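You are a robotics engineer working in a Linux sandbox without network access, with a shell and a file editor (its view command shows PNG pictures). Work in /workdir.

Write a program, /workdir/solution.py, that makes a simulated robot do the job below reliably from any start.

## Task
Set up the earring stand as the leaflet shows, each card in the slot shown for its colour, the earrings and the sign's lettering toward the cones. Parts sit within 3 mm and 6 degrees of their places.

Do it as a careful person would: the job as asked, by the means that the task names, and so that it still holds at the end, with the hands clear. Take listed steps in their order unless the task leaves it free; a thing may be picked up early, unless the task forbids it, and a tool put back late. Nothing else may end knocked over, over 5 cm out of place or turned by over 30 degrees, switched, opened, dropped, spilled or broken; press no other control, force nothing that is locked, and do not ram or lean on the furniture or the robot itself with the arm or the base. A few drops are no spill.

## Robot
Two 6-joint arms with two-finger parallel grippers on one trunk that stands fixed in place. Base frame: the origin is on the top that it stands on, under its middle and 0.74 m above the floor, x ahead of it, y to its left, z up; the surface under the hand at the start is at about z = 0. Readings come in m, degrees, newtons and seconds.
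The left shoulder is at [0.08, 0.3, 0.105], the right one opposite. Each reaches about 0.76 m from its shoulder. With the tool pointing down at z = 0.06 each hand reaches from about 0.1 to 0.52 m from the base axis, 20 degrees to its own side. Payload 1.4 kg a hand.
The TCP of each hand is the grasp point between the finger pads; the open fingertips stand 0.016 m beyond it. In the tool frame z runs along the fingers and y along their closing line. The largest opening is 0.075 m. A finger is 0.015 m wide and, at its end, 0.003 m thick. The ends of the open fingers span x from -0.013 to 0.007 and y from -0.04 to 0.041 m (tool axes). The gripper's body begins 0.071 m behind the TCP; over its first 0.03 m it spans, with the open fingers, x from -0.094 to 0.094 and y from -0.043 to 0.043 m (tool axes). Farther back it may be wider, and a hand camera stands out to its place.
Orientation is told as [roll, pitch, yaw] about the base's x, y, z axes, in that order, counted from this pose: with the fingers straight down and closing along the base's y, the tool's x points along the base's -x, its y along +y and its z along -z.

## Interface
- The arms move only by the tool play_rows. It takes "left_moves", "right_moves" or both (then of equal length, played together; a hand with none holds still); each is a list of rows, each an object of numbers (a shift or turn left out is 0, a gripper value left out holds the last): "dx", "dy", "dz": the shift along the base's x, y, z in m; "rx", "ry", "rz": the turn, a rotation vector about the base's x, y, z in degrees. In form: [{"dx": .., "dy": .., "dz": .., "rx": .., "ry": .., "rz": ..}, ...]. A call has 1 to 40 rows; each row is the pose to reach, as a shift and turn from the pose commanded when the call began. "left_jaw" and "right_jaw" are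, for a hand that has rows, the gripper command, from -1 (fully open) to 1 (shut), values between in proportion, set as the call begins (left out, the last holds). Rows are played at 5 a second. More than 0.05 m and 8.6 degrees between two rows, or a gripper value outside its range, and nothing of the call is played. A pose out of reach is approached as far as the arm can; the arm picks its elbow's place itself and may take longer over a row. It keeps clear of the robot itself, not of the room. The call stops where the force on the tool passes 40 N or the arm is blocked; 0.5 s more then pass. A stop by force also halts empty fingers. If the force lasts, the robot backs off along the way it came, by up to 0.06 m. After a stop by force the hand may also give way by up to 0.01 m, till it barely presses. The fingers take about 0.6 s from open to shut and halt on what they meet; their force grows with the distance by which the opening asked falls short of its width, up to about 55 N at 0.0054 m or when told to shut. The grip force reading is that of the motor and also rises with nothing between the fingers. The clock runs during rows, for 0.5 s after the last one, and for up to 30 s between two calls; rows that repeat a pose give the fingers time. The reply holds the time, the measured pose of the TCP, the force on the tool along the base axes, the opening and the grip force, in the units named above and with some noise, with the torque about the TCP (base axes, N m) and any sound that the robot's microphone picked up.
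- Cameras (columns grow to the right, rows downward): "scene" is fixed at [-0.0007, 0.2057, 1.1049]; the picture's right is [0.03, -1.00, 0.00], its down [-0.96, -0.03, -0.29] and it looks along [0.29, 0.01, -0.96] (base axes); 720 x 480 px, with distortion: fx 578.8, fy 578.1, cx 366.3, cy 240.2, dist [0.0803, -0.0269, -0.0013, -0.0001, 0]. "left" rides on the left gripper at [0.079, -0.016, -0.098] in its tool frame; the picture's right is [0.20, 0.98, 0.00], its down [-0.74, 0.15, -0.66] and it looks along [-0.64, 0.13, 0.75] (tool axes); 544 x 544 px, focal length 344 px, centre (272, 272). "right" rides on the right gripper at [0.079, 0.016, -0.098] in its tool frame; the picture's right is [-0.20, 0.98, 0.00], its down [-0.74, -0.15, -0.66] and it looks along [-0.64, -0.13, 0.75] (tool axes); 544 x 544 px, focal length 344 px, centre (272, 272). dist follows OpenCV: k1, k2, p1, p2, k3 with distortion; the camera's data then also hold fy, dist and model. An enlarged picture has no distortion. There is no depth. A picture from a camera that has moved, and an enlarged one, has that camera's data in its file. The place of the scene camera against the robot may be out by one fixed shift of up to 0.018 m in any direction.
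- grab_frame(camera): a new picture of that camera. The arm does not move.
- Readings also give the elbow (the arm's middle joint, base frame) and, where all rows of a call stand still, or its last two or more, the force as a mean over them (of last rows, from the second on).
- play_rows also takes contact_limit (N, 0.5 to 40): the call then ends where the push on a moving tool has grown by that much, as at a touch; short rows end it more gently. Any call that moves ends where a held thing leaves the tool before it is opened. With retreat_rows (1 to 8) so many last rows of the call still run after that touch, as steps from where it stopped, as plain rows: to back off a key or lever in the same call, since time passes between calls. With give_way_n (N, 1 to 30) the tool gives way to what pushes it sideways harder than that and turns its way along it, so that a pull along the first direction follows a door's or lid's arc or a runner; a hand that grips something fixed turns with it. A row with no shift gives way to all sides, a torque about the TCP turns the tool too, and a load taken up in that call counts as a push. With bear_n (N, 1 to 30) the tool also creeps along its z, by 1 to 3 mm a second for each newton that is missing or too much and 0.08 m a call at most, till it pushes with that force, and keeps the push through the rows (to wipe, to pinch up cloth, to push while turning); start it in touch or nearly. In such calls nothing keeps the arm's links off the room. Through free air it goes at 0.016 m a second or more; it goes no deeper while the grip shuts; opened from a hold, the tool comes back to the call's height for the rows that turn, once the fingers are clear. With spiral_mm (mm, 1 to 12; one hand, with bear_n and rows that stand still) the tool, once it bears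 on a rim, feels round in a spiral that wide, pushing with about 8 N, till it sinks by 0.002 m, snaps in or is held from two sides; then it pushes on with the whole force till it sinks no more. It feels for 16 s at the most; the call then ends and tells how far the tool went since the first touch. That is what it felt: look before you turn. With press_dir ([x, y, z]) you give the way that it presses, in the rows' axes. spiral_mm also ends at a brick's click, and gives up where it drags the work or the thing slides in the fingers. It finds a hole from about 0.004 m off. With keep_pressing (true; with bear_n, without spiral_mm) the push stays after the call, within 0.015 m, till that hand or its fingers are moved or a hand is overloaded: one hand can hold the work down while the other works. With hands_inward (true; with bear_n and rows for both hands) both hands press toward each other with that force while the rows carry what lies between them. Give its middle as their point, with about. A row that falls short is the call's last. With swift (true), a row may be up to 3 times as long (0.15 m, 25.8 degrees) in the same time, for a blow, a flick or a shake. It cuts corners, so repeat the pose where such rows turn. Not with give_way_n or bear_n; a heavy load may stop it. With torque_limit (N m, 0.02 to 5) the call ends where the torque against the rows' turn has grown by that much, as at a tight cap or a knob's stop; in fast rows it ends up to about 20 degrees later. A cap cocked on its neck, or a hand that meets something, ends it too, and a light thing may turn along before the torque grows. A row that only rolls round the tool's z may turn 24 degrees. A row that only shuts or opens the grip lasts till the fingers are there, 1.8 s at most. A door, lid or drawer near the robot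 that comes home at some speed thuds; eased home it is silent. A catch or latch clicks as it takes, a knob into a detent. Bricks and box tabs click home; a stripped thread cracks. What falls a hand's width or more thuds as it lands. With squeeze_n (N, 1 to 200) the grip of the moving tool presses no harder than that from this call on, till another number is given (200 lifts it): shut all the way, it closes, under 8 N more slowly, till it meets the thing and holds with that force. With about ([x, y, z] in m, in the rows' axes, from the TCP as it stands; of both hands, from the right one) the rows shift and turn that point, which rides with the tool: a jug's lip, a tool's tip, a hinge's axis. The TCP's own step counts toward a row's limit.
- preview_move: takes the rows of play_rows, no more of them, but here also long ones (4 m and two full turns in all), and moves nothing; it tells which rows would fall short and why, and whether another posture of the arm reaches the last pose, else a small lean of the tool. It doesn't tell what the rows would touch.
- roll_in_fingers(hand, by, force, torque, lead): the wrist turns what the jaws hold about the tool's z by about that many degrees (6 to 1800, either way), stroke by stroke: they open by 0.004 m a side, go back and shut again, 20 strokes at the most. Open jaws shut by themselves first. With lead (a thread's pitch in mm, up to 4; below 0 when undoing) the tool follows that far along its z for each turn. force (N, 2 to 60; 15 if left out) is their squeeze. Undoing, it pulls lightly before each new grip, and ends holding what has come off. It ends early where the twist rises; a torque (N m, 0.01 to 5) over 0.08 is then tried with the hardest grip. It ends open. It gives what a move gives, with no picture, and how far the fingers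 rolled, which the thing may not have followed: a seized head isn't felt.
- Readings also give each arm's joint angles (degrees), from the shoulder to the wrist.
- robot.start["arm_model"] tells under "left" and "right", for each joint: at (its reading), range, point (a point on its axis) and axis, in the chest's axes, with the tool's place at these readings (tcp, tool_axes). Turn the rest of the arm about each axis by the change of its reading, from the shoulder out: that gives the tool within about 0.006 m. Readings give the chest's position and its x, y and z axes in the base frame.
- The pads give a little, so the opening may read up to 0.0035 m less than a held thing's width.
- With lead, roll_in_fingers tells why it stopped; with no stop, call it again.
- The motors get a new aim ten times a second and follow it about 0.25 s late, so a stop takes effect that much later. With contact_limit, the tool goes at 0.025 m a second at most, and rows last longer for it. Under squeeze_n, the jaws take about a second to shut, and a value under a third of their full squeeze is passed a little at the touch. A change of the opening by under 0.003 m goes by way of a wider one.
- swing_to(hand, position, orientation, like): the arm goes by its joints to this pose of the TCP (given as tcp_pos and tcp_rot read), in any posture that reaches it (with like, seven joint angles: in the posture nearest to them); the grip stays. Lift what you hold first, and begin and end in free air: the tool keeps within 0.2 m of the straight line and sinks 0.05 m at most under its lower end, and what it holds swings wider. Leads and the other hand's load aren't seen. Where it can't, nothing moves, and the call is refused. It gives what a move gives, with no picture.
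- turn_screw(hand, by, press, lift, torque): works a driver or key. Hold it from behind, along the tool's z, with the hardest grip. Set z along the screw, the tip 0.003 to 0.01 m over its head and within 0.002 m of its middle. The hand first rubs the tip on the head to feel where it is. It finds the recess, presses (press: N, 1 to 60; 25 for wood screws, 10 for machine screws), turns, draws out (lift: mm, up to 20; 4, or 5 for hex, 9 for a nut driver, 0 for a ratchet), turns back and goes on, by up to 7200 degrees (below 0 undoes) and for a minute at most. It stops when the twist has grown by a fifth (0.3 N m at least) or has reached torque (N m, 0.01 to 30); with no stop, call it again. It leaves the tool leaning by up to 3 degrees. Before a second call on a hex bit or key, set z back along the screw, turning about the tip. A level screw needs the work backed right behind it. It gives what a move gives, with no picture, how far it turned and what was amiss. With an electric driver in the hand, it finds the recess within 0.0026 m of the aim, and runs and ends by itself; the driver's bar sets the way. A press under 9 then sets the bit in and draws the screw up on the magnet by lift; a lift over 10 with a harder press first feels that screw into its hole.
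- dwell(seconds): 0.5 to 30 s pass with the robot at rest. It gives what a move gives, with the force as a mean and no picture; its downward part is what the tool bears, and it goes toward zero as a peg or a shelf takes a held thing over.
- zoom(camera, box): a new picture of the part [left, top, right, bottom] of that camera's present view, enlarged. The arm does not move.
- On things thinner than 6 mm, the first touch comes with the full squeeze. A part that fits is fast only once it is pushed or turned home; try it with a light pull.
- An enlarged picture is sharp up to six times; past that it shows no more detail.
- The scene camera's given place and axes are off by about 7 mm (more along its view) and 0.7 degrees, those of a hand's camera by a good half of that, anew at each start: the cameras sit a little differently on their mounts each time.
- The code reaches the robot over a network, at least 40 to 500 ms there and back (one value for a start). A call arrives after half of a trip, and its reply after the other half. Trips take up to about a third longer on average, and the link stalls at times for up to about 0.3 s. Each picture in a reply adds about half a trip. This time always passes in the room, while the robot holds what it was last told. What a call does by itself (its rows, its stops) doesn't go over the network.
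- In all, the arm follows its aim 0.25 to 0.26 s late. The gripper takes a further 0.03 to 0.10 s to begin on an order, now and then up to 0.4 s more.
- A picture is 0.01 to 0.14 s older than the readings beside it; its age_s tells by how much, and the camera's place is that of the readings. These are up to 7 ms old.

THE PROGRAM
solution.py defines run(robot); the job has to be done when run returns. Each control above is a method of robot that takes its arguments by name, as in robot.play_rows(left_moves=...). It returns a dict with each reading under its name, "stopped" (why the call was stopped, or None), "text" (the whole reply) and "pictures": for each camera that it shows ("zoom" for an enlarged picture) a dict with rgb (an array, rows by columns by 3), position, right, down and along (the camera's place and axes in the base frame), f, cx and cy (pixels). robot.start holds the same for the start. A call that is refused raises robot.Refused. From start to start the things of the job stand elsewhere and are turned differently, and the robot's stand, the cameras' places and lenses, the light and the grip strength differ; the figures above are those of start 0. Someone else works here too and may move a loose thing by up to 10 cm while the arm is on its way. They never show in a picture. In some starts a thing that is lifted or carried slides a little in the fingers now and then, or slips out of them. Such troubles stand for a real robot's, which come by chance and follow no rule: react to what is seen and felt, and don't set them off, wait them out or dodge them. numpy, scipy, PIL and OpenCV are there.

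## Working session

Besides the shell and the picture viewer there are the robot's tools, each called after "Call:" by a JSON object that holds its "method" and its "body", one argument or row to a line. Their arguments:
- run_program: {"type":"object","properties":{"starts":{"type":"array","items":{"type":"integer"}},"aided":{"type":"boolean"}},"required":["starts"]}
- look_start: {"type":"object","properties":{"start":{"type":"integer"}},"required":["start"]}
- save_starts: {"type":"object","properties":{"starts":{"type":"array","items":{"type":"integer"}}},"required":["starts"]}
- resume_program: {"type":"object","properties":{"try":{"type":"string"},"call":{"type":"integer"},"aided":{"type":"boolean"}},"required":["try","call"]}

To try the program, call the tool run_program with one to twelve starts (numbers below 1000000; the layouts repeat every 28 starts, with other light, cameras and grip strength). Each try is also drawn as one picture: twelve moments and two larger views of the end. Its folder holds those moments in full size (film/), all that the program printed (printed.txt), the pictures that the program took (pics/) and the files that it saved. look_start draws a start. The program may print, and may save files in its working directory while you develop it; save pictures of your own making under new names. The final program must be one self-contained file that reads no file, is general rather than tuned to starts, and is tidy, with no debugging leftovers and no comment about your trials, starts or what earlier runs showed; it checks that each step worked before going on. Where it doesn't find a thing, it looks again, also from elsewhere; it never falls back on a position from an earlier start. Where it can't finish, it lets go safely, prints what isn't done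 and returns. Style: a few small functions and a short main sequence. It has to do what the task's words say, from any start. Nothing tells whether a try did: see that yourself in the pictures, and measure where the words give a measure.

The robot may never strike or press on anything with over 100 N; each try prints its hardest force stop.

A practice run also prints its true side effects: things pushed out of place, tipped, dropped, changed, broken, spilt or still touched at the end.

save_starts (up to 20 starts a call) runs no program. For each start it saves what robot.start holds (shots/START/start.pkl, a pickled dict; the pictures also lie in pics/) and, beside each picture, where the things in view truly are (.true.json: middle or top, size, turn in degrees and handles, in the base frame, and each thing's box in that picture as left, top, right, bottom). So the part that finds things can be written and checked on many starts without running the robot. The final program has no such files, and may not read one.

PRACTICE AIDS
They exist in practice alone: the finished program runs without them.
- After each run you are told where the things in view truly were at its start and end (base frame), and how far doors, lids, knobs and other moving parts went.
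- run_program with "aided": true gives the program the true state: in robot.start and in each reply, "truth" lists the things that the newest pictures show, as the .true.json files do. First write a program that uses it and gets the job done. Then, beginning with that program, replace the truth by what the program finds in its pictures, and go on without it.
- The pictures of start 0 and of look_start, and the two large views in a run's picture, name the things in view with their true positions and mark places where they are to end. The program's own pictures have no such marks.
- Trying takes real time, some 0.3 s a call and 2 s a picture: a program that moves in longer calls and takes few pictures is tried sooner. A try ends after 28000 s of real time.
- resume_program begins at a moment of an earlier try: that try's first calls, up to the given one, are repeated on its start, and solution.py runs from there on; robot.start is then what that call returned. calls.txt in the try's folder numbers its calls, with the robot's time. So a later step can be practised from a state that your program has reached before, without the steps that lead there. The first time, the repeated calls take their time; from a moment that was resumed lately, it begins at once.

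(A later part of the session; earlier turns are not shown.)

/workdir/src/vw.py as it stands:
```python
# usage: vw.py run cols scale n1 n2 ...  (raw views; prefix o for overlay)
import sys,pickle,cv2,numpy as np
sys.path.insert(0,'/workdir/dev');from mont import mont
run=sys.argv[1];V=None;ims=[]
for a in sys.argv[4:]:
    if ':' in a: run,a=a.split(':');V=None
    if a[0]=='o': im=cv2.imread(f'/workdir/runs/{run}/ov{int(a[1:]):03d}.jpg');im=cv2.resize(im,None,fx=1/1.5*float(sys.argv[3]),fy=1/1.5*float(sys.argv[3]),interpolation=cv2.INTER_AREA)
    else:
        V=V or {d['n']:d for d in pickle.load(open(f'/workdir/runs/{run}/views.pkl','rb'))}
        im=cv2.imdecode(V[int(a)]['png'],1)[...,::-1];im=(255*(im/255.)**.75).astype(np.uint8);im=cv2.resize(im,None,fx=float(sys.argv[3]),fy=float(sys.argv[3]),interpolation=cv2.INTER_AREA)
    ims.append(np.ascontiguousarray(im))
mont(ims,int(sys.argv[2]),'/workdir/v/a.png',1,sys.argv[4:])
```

Call:
{"method": "run_program", "body": {
  "starts": [9,0,21,2,1],
  "aided": true
}}

```text
start 9: the program ran to its end; ended at 415 s after 198 calls; force stops 0; side effects: none; picture: runs/014_start9/film.png
truly, at the start (base frame, m): slate plinth middle [0.294, 0.043, 0.018], turned -92.0 degrees; stepped side middle [0.447, 0.43, 0.112], turned 0.0 degrees; slotted rail middle [0.309, 0.355, 0.022], turned -90.0 degrees; ring cone middle [0.155, -0.084, 0.027], turned 11.0 degrees; stepped side middle [0.447, 0.286, 0.112], turned 0.0 degrees; slotted rail middle [0.192, 0.347, 0.019], turned 79.0 degrees; ring cone middle [0.461, -0.146, 0.036], turned 123.0 degrees; red display card middle [0.408, -0.288, 0.044], turned -90.0 degrees; white display card middle [0.328, -0.344, 0.044], turned -90.0 degrees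; green display card middle [0.408, -0.176, 0.044], turned -90.0 degrees; pink display card middle [0.328, -0.232, 0.044], turned -90.0 degrees; yellow display card middle [0.328, -0.288, 0.044], turned -90.0 degrees; blue display card middle [0.408, -0.344, 0.044], turned -90.0 degrees; orange display card middle [0.328, -0.176, 0.044], turned -90.0 degrees; black display card middle [0.408, -0.232, 0.044], turned -90.0 degrees; earring sign middle [0.377, 0.355, 0.033], turned -90.0 degrees
truly, at the end (base frame, m): slate plinth middle [0.294, 0.043, 0.018], turned -92.0 degrees; stepped side middle [0.322, 0.162, 0.107], turned -92.0 degrees; slotted rail middle [0.279, 0.044, 0.06], turned -92.0 degrees; ring cone middle [0.155, -0.084, 0.027], turned 11.0 degrees; stepped side middle [0.312, -0.078, 0.107], turned -92.0 degrees; slotted rail middle [0.327, 0.042, 0.11], turned -92.0 degrees; ring cone middle [0.461, -0.146, 0.036], turned 123.0 degrees; red display card middle [0.408, -0.288, 0.044], turned -90.0 degrees; white display card middle [0.328, -0.344, 0.044], turned -90.0 degrees; green display card middle [0.408, -0.176, 0.044], turned -90.0 degrees; pink display card middle [0.328, -0.232, 0.044], turned -90.0 degrees; yellow display card middle [0.323, 0.126, 0.143], turned -92.0 degrees; blue display card middle [0.321, 0.07, 0.143], turned -92.0 degrees; orange display card middle [0.319, 0.014, 0.143], turned -92.0 degrees; black display card middle [0.318, -0.042, 0.143], turned -92.0 degrees; earring sign middle [0.377, 0.355, 0.033], turned -90.0 degrees
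Trouble("the red card isn't where it was")

start 0: the program ran to its end; ended at 583 s after 268 calls; force stops 0; side effects: none; picture: runs/014_start0/film.png
truly, at the start (base frame, m): slate plinth middle [0.305, 0.239, 0.018], turned -94.0 degrees; stepped side middle [0.454, 0.626, 0.112], turned 0.0 degrees; slotted rail middle [0.116, 0.53, 0.013], turned -80.0 degrees; ring cone middle [0.363, -0.127, 0.036], turned -8.0 degrees; stepped side middle [0.455, 0.482, 0.112], turned 0.0 degrees; slotted rail middle [0.308, 0.551, 0.022], turned 110.0 degrees; ring cone middle [0.409, -0.238, 0.027], turned -119.0 degrees; red display card middle [0.408, -0.088, 0.044], turned -90.0 degrees; white display card middle [0.328, -0.144, 0.044], turned -90.0 degrees; green display card middle [0.408, 0.024, 0.044], turned -90.0 degrees; pink display card middle [0.328, -0.032, 0.044], turned -90.0 degrees; yellow display card middle [0.328, -0.088, 0.044], turned -90.0 degrees; blue display card middle [0.408, -0.144, 0.044], turned -90.0 degrees; orange display card middle [0.328, 0.024, 0.044], turned -90.0 degrees; black display card middle [0.408, -0.032, 0.044], turned -90.0 degrees; earring sign middle [0.385, 0.551, 0.033], turned -90.0 degrees
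truly, at the end (base frame, m): slate plinth middle [0.305, 0.239, 0.018], turned -94.0 degrees; stepped side middle [0.319, 0.118, 0.107], turned -94.0 degrees; slotted rail middle [0.338, 0.237, 0.11], turned -94.0 degrees; ring cone middle [0.363, -0.127, 0.036], turned -8.0 degrees; stepped side middle [0.337, 0.358, 0.107], turned -94.0 degrees; slotted rail middle [0.29, 0.241, 0.06], turned -94.0 degrees; ring cone middle [0.409, -0.238, 0.027], turned -119.0 degrees; red display card middle [0.291, 0.325, 0.093], turned -94.0 degrees; white display card middle [0.286, 0.27, 0.093], turned -94.0 degrees; green display card middle [0.282, 0.214, 0.092], turned -94.0 degrees; pink display card middle [0.328, -0.032, 0.044], turned -90.0 degrees; yellow display card middle [0.343, 0.321, 0.143], turned -94.0 degrees; blue display card middle [0.334, 0.266, 0.143], turned -94.0 degrees; orange display card middle [0.33, 0.21, 0.143], turned -94.0 degrees; black display card middle [0.326, 0.155, 0.143], turned -94.0 degrees; earring sign middle [0.385, 0.551, 0.033], turned -90.0 degrees
Trouble("the pink card isn't where it was")

start 21: the program ran to its end; ended at 308 s after 120 calls; force stops 0; side effects: none; picture: runs/014_start21/film.png
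truly, at the start (base frame, m): slate plinth middle [0.247, 0.05, 0.018], turned 21.0 degrees; stepped side middle [0.447, 0.43, 0.112], turned 0.0 degrees; slotted rail middle [0.309, 0.355, 0.022], turned -90.0 degrees; ring cone middle [0.29, -0.205, 0.036], turned 134.0 degrees; stepped side middle [0.447, 0.286, 0.112], turned 0.0 degrees; slotted rail middle [0.211, 0.426, 0.022], turned -75.0 degrees; ring cone middle [0.273, -0.276, 0.036], turned -77.0 degrees; red display card middle [0.408, -0.288, 0.044], turned -90.0 degrees; white display card middle [0.328, -0.344, 0.044], turned -90.0 degrees; green display card middle [0.408, -0.176, 0.044], turned -90.0 degrees; pink display card middle [0.328, -0.232, 0.044], turned -90.0 degrees; yellow display card middle [0.328, -0.288, 0.044], turned -90.0 degrees; blue display card middle [0.408, -0.344, 0.044], turned -90.0 degrees; orange display card middle [0.328, -0.176, 0.044], turned -90.0 degrees; black display card middle [0.408, -0.232, 0.044], turned -90.0 degrees; earring sign middle [0.377, 0.355, 0.033], turned -90.0 degrees
truly, at the end (base frame, m): slate plinth middle [0.247, 0.05, 0.018], turned 21.0 degrees; stepped side middle [0.351, 0.115, 0.107], turned 21.0 degrees; slotted rail middle [0.229, 0.369, 0.022], turned -88.0 degrees; ring cone middle [0.29, -0.205, 0.036], turned 134.0 degrees; stepped side middle [0.126, 0.028, 0.107], turned 21.0 degrees; slotted rail middle [0.252, 0.036, 0.06], turned -159.0 degrees; ring cone middle [0.273, -0.276, 0.036], turned -77.0 degrees; red display card middle [0.408, -0.288, 0.044], turned -90.0 degrees; white display card middle [0.328, -0.344, 0.044], turned -90.0 degrees; green display card middle [0.408, -0.176, 0.044], turned -90.0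 degrees; pink display card middle [0.328, -0.232, 0.044], turned -90.0 degrees; yellow display card middle [0.328, -0.288, 0.044], turned -90.0 degrees; blue display card middle [0.408, -0.344, 0.044], turned -90.0 degrees; orange display card middle [0.328, -0.176, 0.044], turned -90.0 degrees; black display card middle [0.408, -0.232, 0.044], turned -90.0 degrees; earring sign middle [0.377, 0.355, 0.033], turned -90.0 degrees
Trouble("the rail isn't where it was")

start 2: the program ran to its end; ended at 469 s after 216 calls; force stops 0; side effects: show blue is still touched; picture: runs/014_start2/film.png
truly, at the start (base frame, m): slate plinth middle [0.282, 0.216, 0.018], turned 18.0 degrees; stepped side middle [0.452, 0.616, 0.112], turned -4.0 degrees; slotted rail middle [0.284, 0.581, 0.022], turned 84.0 degrees; ring cone middle [0.144, -0.158, 0.01], turned 54.0 degrees; stepped side middle [0.442, 0.472, 0.112], turned -4.0 degrees; slotted rail middle [0.242, 0.556, 0.022], turned -94.0 degrees; ring cone middle [0.134, -0.015, 0.027], turned 54.0 degrees; red display card middle [0.408, -0.088, 0.044], turned -90.0 degrees; white display card middle [0.328, -0.144, 0.044], turned -90.0 degrees; green display card middle [0.408, 0.024, 0.044], turned -90.0 degrees; pink display card middle [0.328, -0.032, 0.044], turned -90.0 degrees; yellow display card middle [0.328, -0.088, 0.044], turned -90.0 degrees; blue display card middle [0.408, -0.144, 0.044], turned -90.0 degrees; orange display card middle [0.328, 0.024, 0.044], turned -90.0 degrees; black display card middle [0.408, -0.032, 0.044], turned -90.0 degrees; earring sign middle [0.377, 0.546, 0.033], turned -94.0 degrees
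truly, at the end (base frame, m): slate plinth middle [0.282, 0.216, 0.018], turned 18.0 degrees; stepped side middle [0.389, 0.275, 0.107], turned 18.0 degrees; slotted rail middle [0.287, 0.203, 0.06], turned 18.0 degrees; stepped side middle [0.161, 0.202, 0.107], turned 18.0 degrees; slotted rail middle [0.272, 0.249, 0.11], turned -162.0 degrees; ring cone middle [0.134, -0.015, 0.027], turned 54.0 degrees; red display card middle [0.408, -0.088, 0.044], turned -90.0 degrees; white display card middle [0.244, 0.245, 0.149], turned 18.0 degrees; green display card middle [0.408, 0.024, 0.044], turned -90.0 degrees; pink display card middle [0.328, -0.032, 0.044], turned -90.0 degrees; yellow display card middle [0.193, 0.222, 0.143], turned 18.0 degrees; blue display card middle [0.249, 0.234, 0.156], turned 18.0 degrees; orange display card middle [0.328, 0.024, 0.044], turned -90.0 degrees; black display card middle [0.408, -0.032, 0.044], turned -90.0 degrees; earring sign middle [0.377, 0.546, 0.033], turned -94.0 degrees; rail board middle [0.339, 0.549, 0.014], turned -94.0 degrees
Trouble("the blue card didn't go in")

start 1: the program ran to its end; ended at 179 s after 67 calls; force stops 0; side effects: show side1 is still touched; picture: runs/014_start1/film.png
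truly, at the start (base frame, m): slate plinth middle [0.287, 0.054, 0.018], turned -90.0 degrees; stepped side middle [0.447, 0.43, 0.112], turned 0.0 degrees; slotted rail middle [0.575, 0.404, 0.013], turned 71.0 degrees; ring cone middle [0.285, -0.298, 0.036], turned -60.0 degrees; stepped side middle [0.447, 0.286, 0.112], turned 0.0 degrees; slotted rail middle [0.137, 0.143, 0.013], turned -93.0 degrees; ring cone middle [0.458, -0.034, 0.027], turned -171.0 degrees; red display card middle [0.408, -0.288, 0.044], turned -90.0 degrees; white display card middle [0.328, -0.344, 0.044], turned -90.0 degrees; green display card middle [0.408, -0.176, 0.044], turned -90.0 degrees; pink display card middle [0.328, -0.232, 0.044], turned -90.0 degrees; yellow display card middle [0.328, -0.288, 0.044], turned -90.0 degrees; blue display card middle [0.408, -0.344, 0.044], turned -90.0 degrees; orange display card middle [0.328, -0.176, 0.044], turned -90.0 degrees; black display card middle [0.408, -0.232, 0.044], turned -90.0 degrees; earring sign middle [0.377, 0.355, 0.033], turned -90.0 degrees
truly, at the end (base frame, m): slate plinth middle [0.287, 0.054, 0.018], turned -90.0 degrees; stepped side middle [0.447, 0.43, 0.112], turned 0.0 degrees; slotted rail middle [0.575, 0.404, 0.013], turned 71.0 degrees; ring cone middle [0.285, -0.298, 0.036], turned -60.0 degrees; stepped side middle [0.417, 0.057, 0.347], turned -57.0 degrees; slotted rail middle [0.137, 0.143, 0.013], turned -93.0 degrees; ring cone middle [0.458, -0.034, 0.027], turned -171.0 degrees; red display card middle [0.408, -0.288, 0.044], turned -90.0 degrees; white display card middle [0.328, -0.344, 0.044], turned -90.0 degrees; green display card middle [0.408, -0.176, 0.044], turned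 -90.0 degrees; pink display card middle [0.328, -0.232, 0.044], turned -90.0 degrees; yellow display card middle [0.328, -0.288, 0.044], turned -90.0 degrees; blue display card middle [0.408, -0.344, 0.044], turned -90.0 degrees; orange display card middle [0.328, -0.176, 0.044], turned -90.0 degrees; black display card middle [0.408, -0.232, 0.044], turned -90.0 degrees; earring sign middle [0.377, 0.355, 0.033], turned -90.0 degrees
```

```bash
cd /workdir/runs; awk '/ROUTE blue/{f=1} f' 014_start2/log.txt | cut -c1-190 | head -60
```

```text
[150|608|56] ROUTE blue ['right', 'left', 'right'] 17.46098298743601
[151|613|56]      l 27 follow err [ 0.1 -0.9 -0.5] F [0.2, 0.1, 0.1] op 27.9 rel [ 0.2  0.1 -0.1 -1.2 -0.1 -0. ] 
[151|613|56] fric [1.9 2.1 1.6 1.2 1.8 1.2] bias [-1.7  1.3 -1.  -2.7  1.5 -0.5]
[151|613|56] TAKE blue card right at [ 0.  0. 62.] z [-0.3  0.  -1. ] x [-1.   0.   0.3]
[152|614|56]      jaws r 27.5 -> 27.4 0.0
[153|619|57]      r 21 follow err [ 1.1  0.2 -0.4] F [-1.5, -0.1, 0.6] op 27.4  
[154|621|57]   ov47 right card100 *blue90 red 96 whit6 pink80 
[155|623|57]      r 6 follow err [ 0.1 -0.3 -1.4] F [-0.5, -0.9, 0.8] op 27.4  
[156|625|57]      jaws r 0.0 -> 0.6 58.6
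[157|627|57]      r 4 glide err [ 1.2 -0.5 -0.9] F [-0.4, -1.0, -1.1] op 0.6  
[158|629|58]   ov48 right card98 red 94 whit5 pink89 *blue95 
[160|645|58]      r 37 follow err [ 0.6 -0.1 -0.8] F [-0.3, -1.0, -1.0] op 0.6  
[160|645|58] fric [0.9 1.9 1.4 1.  2.3 0.7] bias [-1.1  1.1 -1.1  0.7  1.2  1.9]
[160|645|58] TAKE blue card left at [0. 0. 2.] z [-1.   0.   0.3] x [0.3 0.  1. ]
[161|647|58]      jaws l 27.5 -> 27.9 0.1
[162|654|58]      l 17 follow err [ 0.1  0.1 -0.4] F [-0.4, 0.2, -0.9] op 27.9  
[163|656|59]   ov49 left *blue100 
[164|660|59]      l 7 follow err [ 0.1  0.2 -0.6] F [-0.7, -0.1, -0.5] op 27.9  
[165|663|59]      jaws l 0.0 -> 0.4 56.9
[166|664|59]      jaws r 27.5 -> 27.6 0.1
[167|669|59]      r 8 follow err [0.4 1.  0.3] F [0.5, 1.2, 0.4] op 27.6  
[168|677|60]      r 21 follow err [-0.6  0.2  1.9] F [-0.5, -1.0, 0.0] op 27.6  
[169|680|60]      l 10 follow err [-0.3  0.4 -0.4] F [0.3, -1.0, -0.6] op 0.4  
[169|680|60] fric [2.2 2.4 1.9 1.7 1.6 1.4] bias [-0.8 -0.6 -1.3  0.3  0.8 -0. ]
[169|680|60] TAKE blue card right at [ 0.  0. 62.] z [ 0.9  0.  -0.5] x [-0.5  0.  -0.9]
[170|682|60]      jaws r 27.5 -> 27.6 0.0
[171|690|61]      r 25 follow err [ 0.1  0.1 -0.2] F [0.6, -0.6, -1.0] op 27.6  
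[172|694|61]   ov50 right *blue81 
[173|696|61]      r 6 follow err [-0.5  0.2 -0.1] F [-0.4, -0.7, -0.5] op 27.6  
[174|698|61]      jaws r 0.0 -> 0.7 59.2
[175|699|61]      jaws l 27.5 -> 27.6 0.1
[176|704|62]      l 9 follow err [ 1.1  0.1 -0.2] F [0.3, -0.8, 0.4] op 27.6  
[177|711|63]      l 24 follow err [-1.1  0.7  2.1] F [0.0, 0.5, 0.7] op 27.6  
[177|711|63] INSERT blue card
[178|720|64]      r 27 follow err [-0.3  0.9  3.1] F [2.1, 3.1, 1.3] op 0.7 rel [  1.1 -17.1  26.6  -2.6   2.2   3.5] 
[179|722|65]   ov51 right plin100 part100 side81 rail70 rail42 sign100 yell100 *blue98 rel [  1.7 -16.1  26.3  -2.5   2.1   3.4]
[180|725|65]      r 3 follow err [ 1.2 -2.7  2.8] F [-0.4, 3.1, 0.7] op 0.7 rel [ 0.7 -3.3 19.9 -0.4 -0.4 -0.1] 
[181|727|66]   ov52 right plin99 part100 side97 side95 rail95 rail18 yell39 *blue96 rel [ 0.3 -3.1 20.5 -0.4 -0.5 -0.1]
[182|731|67]   ov53 scene plin96 part100 card99 side97 side95 rail89 rail21 sign98 oran100 blac100 red 90 gree100 pink93 rel [ 0.3 -3.1 20.5 -0.4 -0.5 -0.1]
[183|733|67]      r 1 glide err [ 1.2 -2.4 -1.8] F [0.5, -1.5, -0.4] op 0.7 rel [-0.3 -3.4 14.5 -0.9  0.2 -0.3] 
[184|735|67]      r 1 glide err [ 0.3 -1.8 -1.2] F [-0.6, -1.5, -0.5] op 0.7 rel [-0.5 -3.  14.6 -0.8  0.2 -0.1] 
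[185|738|67]      r 10 rub err [ 3.  -1.9  8.6] F [-0.1, -4.1, -0.1] op 0.7 rel [ 2.5 -1.6 12.5  0.5 -0.7 -0.2] 
[186|740|67]      r 1 glide err [ 0.5 -2.3 -2. ] F [0.6, -1.9, -0.8] op 0.7 rel [ 2.  -4.4 14.2 -0.1 -0.4 -0.3] 
[187|742|67]      r 1 glide err [-0.6 -1.2 -0.2] F [-0.7, -4.4, -0.3] op 0.7 rel [-0.  -2.5 16.  -0.5  0.2 -0.2] 
[188|743|67]      r 1 glide err [ 0.9 -1.1 -0.9] F [0.4, -1.0, 0.9] op 0.7 rel [ 0.4 -1.8 14.9 -0.3 -0.1  0.1] 
[189|751|67]      r 24 rub err [ 2.3 -2.8  7.2] F [-0.4, -2.2, 0.4] op 0.7 rel [ 1.8 -3.2 11.2 -0.1 -0.6 -0.5] 
[190|752|67]      r 1 glide err [-0.8 -0.7 -2.7] F [-1.0, 3.6, 1.3] op 0.7 rel [ 0.8 -3.7 13.4 -0.4 -0.5 -0.5] 
[191|754|67]      r 1 glide err [ 2.1 -2.  -1.1] F [-0.4, 2.7, 2.1] op 0.7 rel [ 0.8 -2.5 15.2 -0.3 -0.1 -0.1] 
[192|755|67]      r 1 glide err [-0.6 -0.8 -1.6] F [1.0, -1.0, 0.0] op 0.7 rel [ 0.1 -1.7 14.4 -0.4 -0.1 -0.1] 
[193|760|67]      r 10 rub err [-0.2 -0.2  7.4] F [0.9, 0.3, 1.6] op 0.7 rel [ 0.2  0.7 11.2  0.8 -0.6 -0.1] 
[194|761|67]      r 1 glide err [-0.6 -0.5 -3.7] F [0.2, -3.3, 0.0] op 0.7 rel [-0.7 -0.1 12.5  0.4 -0.2 -0.2] 
[195|763|68]   ov54 right plin81 part93 side97 side100 rail87 rail31 yell42 *blue26 rel [-0.8  0.5 13.1  0.5 -0.2 -0.2]
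[196|767|69]   ov55 scene plin98 part99 card100 side87 side94 rail91 rail24 sign95 oran100 blac93 gree100 pink93 rel [-0.7  0.5 13.1  0.5 -0.2 -0.2]
[197|769|69]      r 1 glide err [ 1.  -0.  -1.3] F [-0.2, -1.7, 0.3] op 0.7 rel [-0.3  0.3 14.6 -0.   0.3  0.2] 
[198|777|69]      r 24 rub err [-0.2  0.4  7.8] F [0.8, -0.3, 0.8] op 0.7 rel [ 1.2  0.5 11.4  0.6 -0.6 -0.4] 
[199|778|69]      r 1 glide err [-0.7 -0.3 -3.2] F [-0.1, -2.6, 0.6] op 0.7 rel [ 0.4  0.1 13.   0.3 -0.3 -0.5] 
[200|779|69]      r 1 glide err [ 0.4 -0.4 -1.9] F [0.4, -4.1, 0.3] op 0.7 rel [-0.7 -0.3 14.2 -0.3  0.3 -0.1] 
[201|781|69]      r 1 glide err [-0.5 -0.3 -0.9] F [0.0, -3.9, -0.1] op 0.7 rel [-0.7 -0.8 14.9 -0.3  0.1  0.1] 
[202|786|69]      r 10 rub err [ 0.4 -0.3  7.3] F [0.6, 0.9, 2.8] op 0.7 rel [ 1.6  0.  11.1  0.5 -0.8 -0.4] 
[203|788|69]      r 1 glide err [-0.4  0.2 -4.1] F [-0.4, -2.8, -1.4] op 0.7 rel [ 1.3  0.1 12.1  0.2 -0.6 -0.5] 
```

```bash
cd /workdir/src; python vw.py 014_start2 3 0.9 o47 o48 o49 o51 o52 o54
```

```text
(no output)
```

View /workdir/v/a.png

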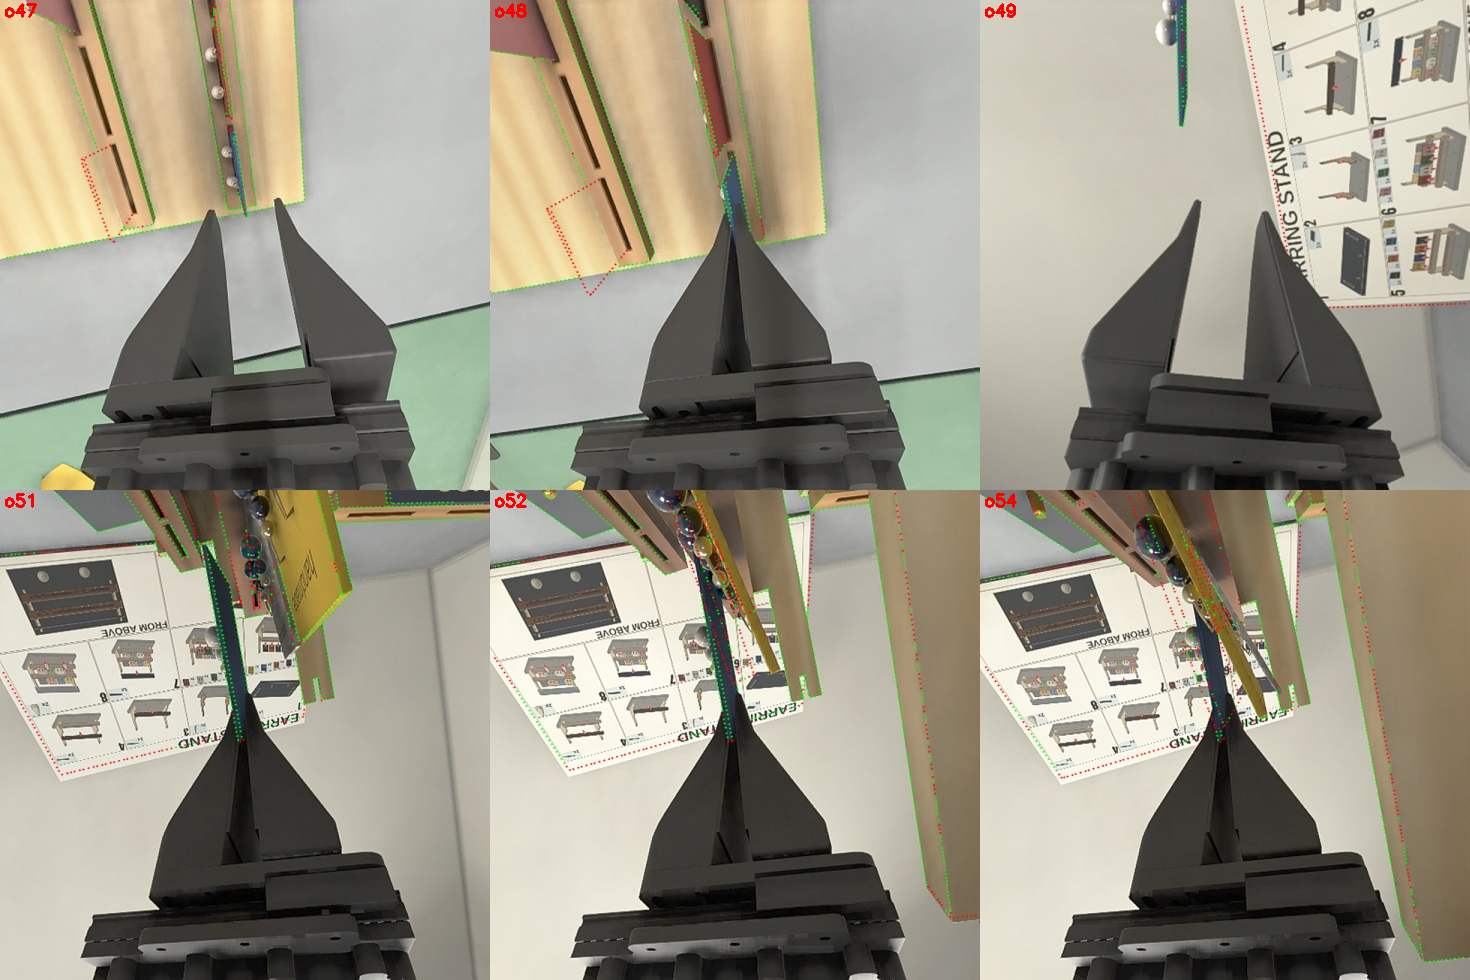

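```bash
cd /workdir/runs; awk '/ROUTE yellow/{f=1} /ROUTE blue/{f=0} f' 014_start2/log.txt | cut -c1-170 | grep -v 'follow\|glide\|fric'; cd ../src;  python vw.py 014_start2 3 0.8 o37 o38 o39 o40 o41 o42
```

```text
[131|543|48] ROUTE yellow ['left'] 5.036967393251015
[131|543|48] TAKE yellow card left at [22.  0. 57.] z [ 0.5  0.  -0.9] x [-0.9  0.  -0.5]
[132|546|48]      jaws l 27.5 -> 27.5 0.1
[134|557|50]   ov40 left card97 *yell100 blac100 red 97 whit79 pink78 blue100 
[137|563|50]      jaws l 0.0 -> 0.9 59.3
[139|568|51]   ov41 left card99 blue100 red 87 pink87 *yell94 
[139|568|51] INSERT yellow card
[141|583|53]   ov42 left plin100 part98 card89 side90 side99 rail63 rail87 sign97 *yell98 gree100 rel [ 10.1 -21.6  31.7  -2.5  -2.9  -5.2]
[143|588|54]   ov43 left plin95 part95 card97 side81 side89 rail78 rail70 sign100 *yell98 rel [-0.6  0.2 16.9 -0.1 -0.2 -0.1]
[144|591|54]   ov44 scene plin99 part100 card78 side88 side96 rail94 rail91 sign96 oran100 blac100 red 100 gree100 pink93 rel [-0.6  0.2 16.9 -0.1 -0.2 -0.1]
[145|596|54]      l 10 rub err [-0.5 -0.6  0.1] F [1.3, 0.8, -1.6] op 0.9 rel [-0.5 -0.1  4.1  0.  -0.1  0. ] 
[146|599|54]      l 5 rub err [-0.3 -0.6  3.6] F [0.4, -0.5, 4.7] op 0.9 rel [-0.2 -0.9 -0.3 -0.3 -0.4  0. ] 
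[147|600|54]      jaws l 27.5 -> 27.9 0.1
[149|605|55]   ov45 left plin56 part97 card100 side76 side98 rail54 rail47 sign97 *yell100 rel [ 0.2  0.1 -0.1 -1.2 -0.1 -0. ]
[150|607|56]   ov46 scene plin98 part100 card85 side89 side100 rail95 rail89 sign100 oran94 blac100 gree99 pink100 rel [ 0.2  0.1 -0.1 -1.2 -0.1 -0. ]
```

View /workdir/v/a.png

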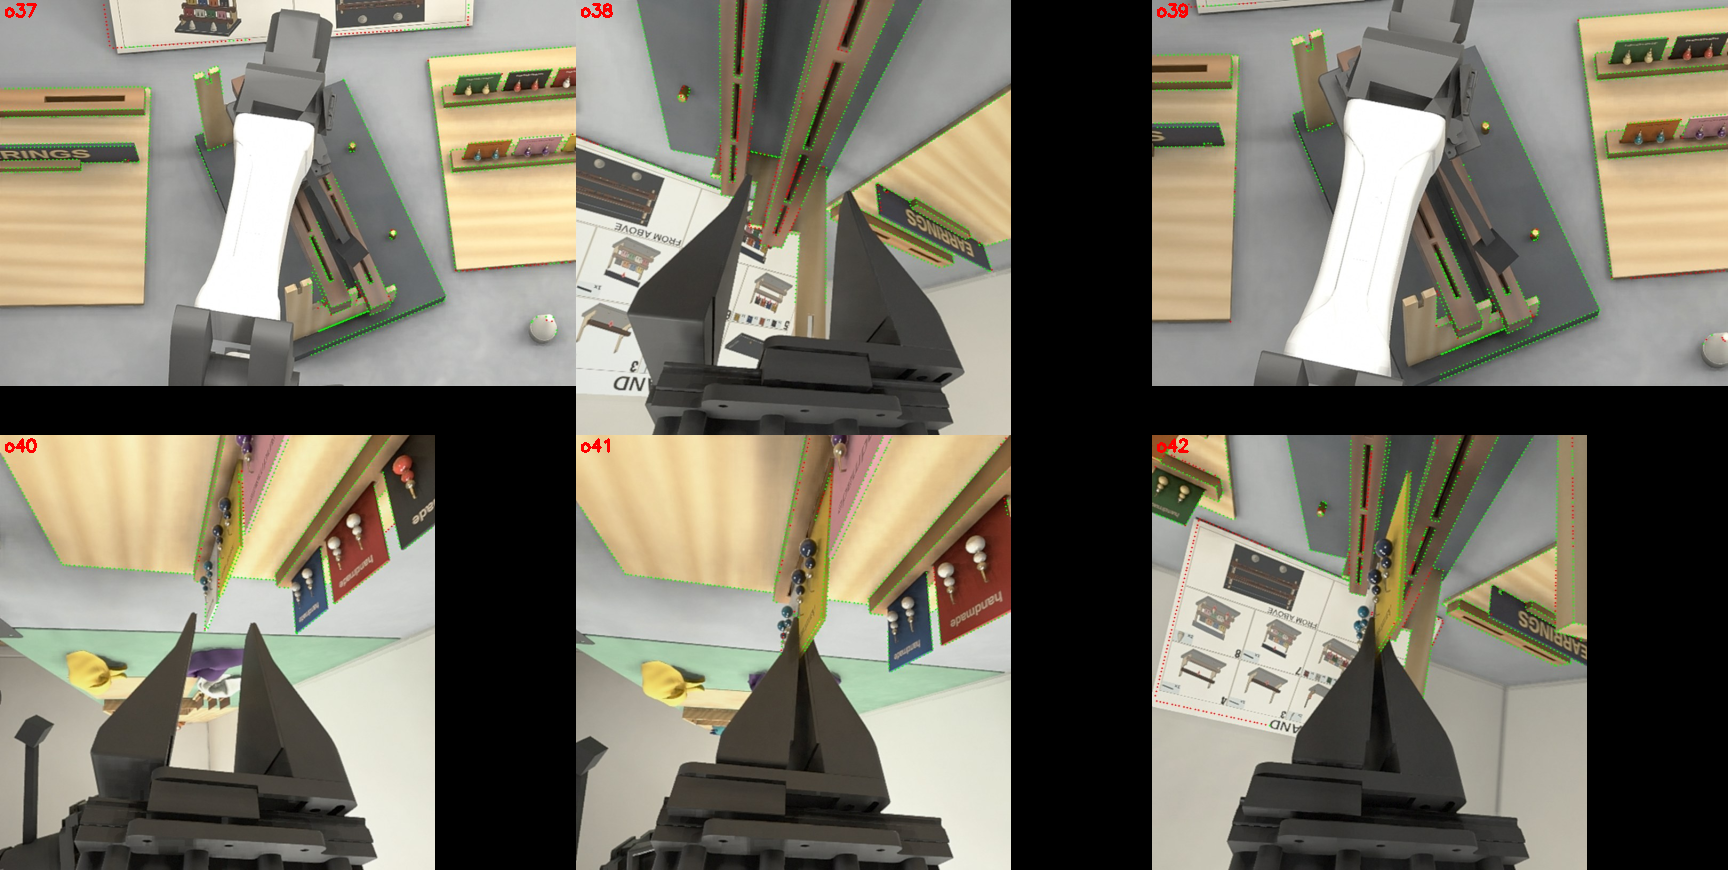

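```bash
cd /workdir/runs; for s in 9 0 21; do grep 'ov[0-9]\|TAKE' 014_start$s/log.txt | tail -2 | cut -c1-200; done; for s in 9 0 21 2; do echo $s; grep 'INSERT\|rub\|ROUTE' 014_start$s/log.txt | sed 's/^\[[0-9|]*\] *//' | awk '/ROUTE/{printf "\n%s ",$0} /rub/{printf "%s ",$2}' | cut -c1-150; done
```

```text
[195|700|67] TAKE red card right at [ 0.  0. 62.] z [-0.5  0.  -0.9] x [ 0.9 -0.  -0.5]
[198|709|68]   ov66 right plin100 part100 card94 side95 rail97 rail100 cone87 *red 6 gree95 pink69 
[265|909|96] TAKE pink card left at [16.  0. 62.] z [ 0.3  0.  -1. ] x [-1.   0.  -0.3]
[268|916|97]   ov88 left card96 cone94 *pink42 
[117|515|43] TAKE rail left at [ 0.  0. 21.] z [-0.3  0.  -1. ] x [ 1.  -0.  -0.3]
[120|528|44]   ov34 left part59 *rail8 sign100 
9

ROUTE side ['left'] 2.38429404660216 24 5 5 
ROUTE side ['left'] 1.4295427932852482 24 5 5 
ROUTE lower ['left'] 2.5190608647787363 10 5 5 
ROUTE upper ['left'] 3.434698921740263 10 5 
ROUTE yellow ['right'] 2.566618704664064 10 5 
ROUTE blue ['right'] 1.0119286495935964 10 5 
ROUTE orange ['right'] 0.7598135514890711 10 5 
ROUTE black ['right'] 3.401912671211914 10 5 
ROUTE red ['right'] 2.6182239471709288 
0

ROUTE side ['left'] 1.4295427932852482 24 5 
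ROUTE side ['left'] 1.4295427932852482 24 5 
ROUTE lower ['left'] 2.5348649171316415 10 5 
ROUTE upper ['left'] 3.3068393586399067 10 5 
ROUTE yellow ['right', 'left'] 14.553264052500973 10 5 
ROUTE blue ['right'] 2.7342225742111657 10 5 
ROUTE orange ['left'] 5.946214517737134 10 5 
ROUTE black ['right'] 5.303261559519402 10 5 
ROUTE red ['left'] 3.8950912788421457 10 5 
ROUTE white ['left'] 4.037625120766911 10 5 
ROUTE green ['right'] 4.207886893365018 10 5 
ROUTE pink ['left'] 1.0432178920738753 
21

ROUTE side ['right', 'left'] 7.243989874478193 24 5 5 
ROUTE side ['left', 'right', 'left'] 14.327072914478748 24 5 
ROUTE lower ['left'] 2.5141909268820077 10 5 
ROUTE upper ['left'] 2.5266569999182016 
2

ROUTE side ['left'] 3.1167609827136102 24 5 
ROUTE side ['left', 'right', 'left'] 13.352649023572056 24 5 
ROUTE lower ['left'] 2.8279557374441415 10 5 
ROUTE upper ['left'] 2.4289457944357187 10 5 
ROUTE yellow ['left'] 5.036967393251015 10 5 
ROUTE blue ['right', 'left', 'right'] 17.46098298743601 10 24 10 24 10 24 10 24 10 
```

```bash
cd /workdir/src;  python vw.py 014_start9 3 1 o66 o65 o64 014_start0:o88 o87 o86
```

```text
(no output)
```

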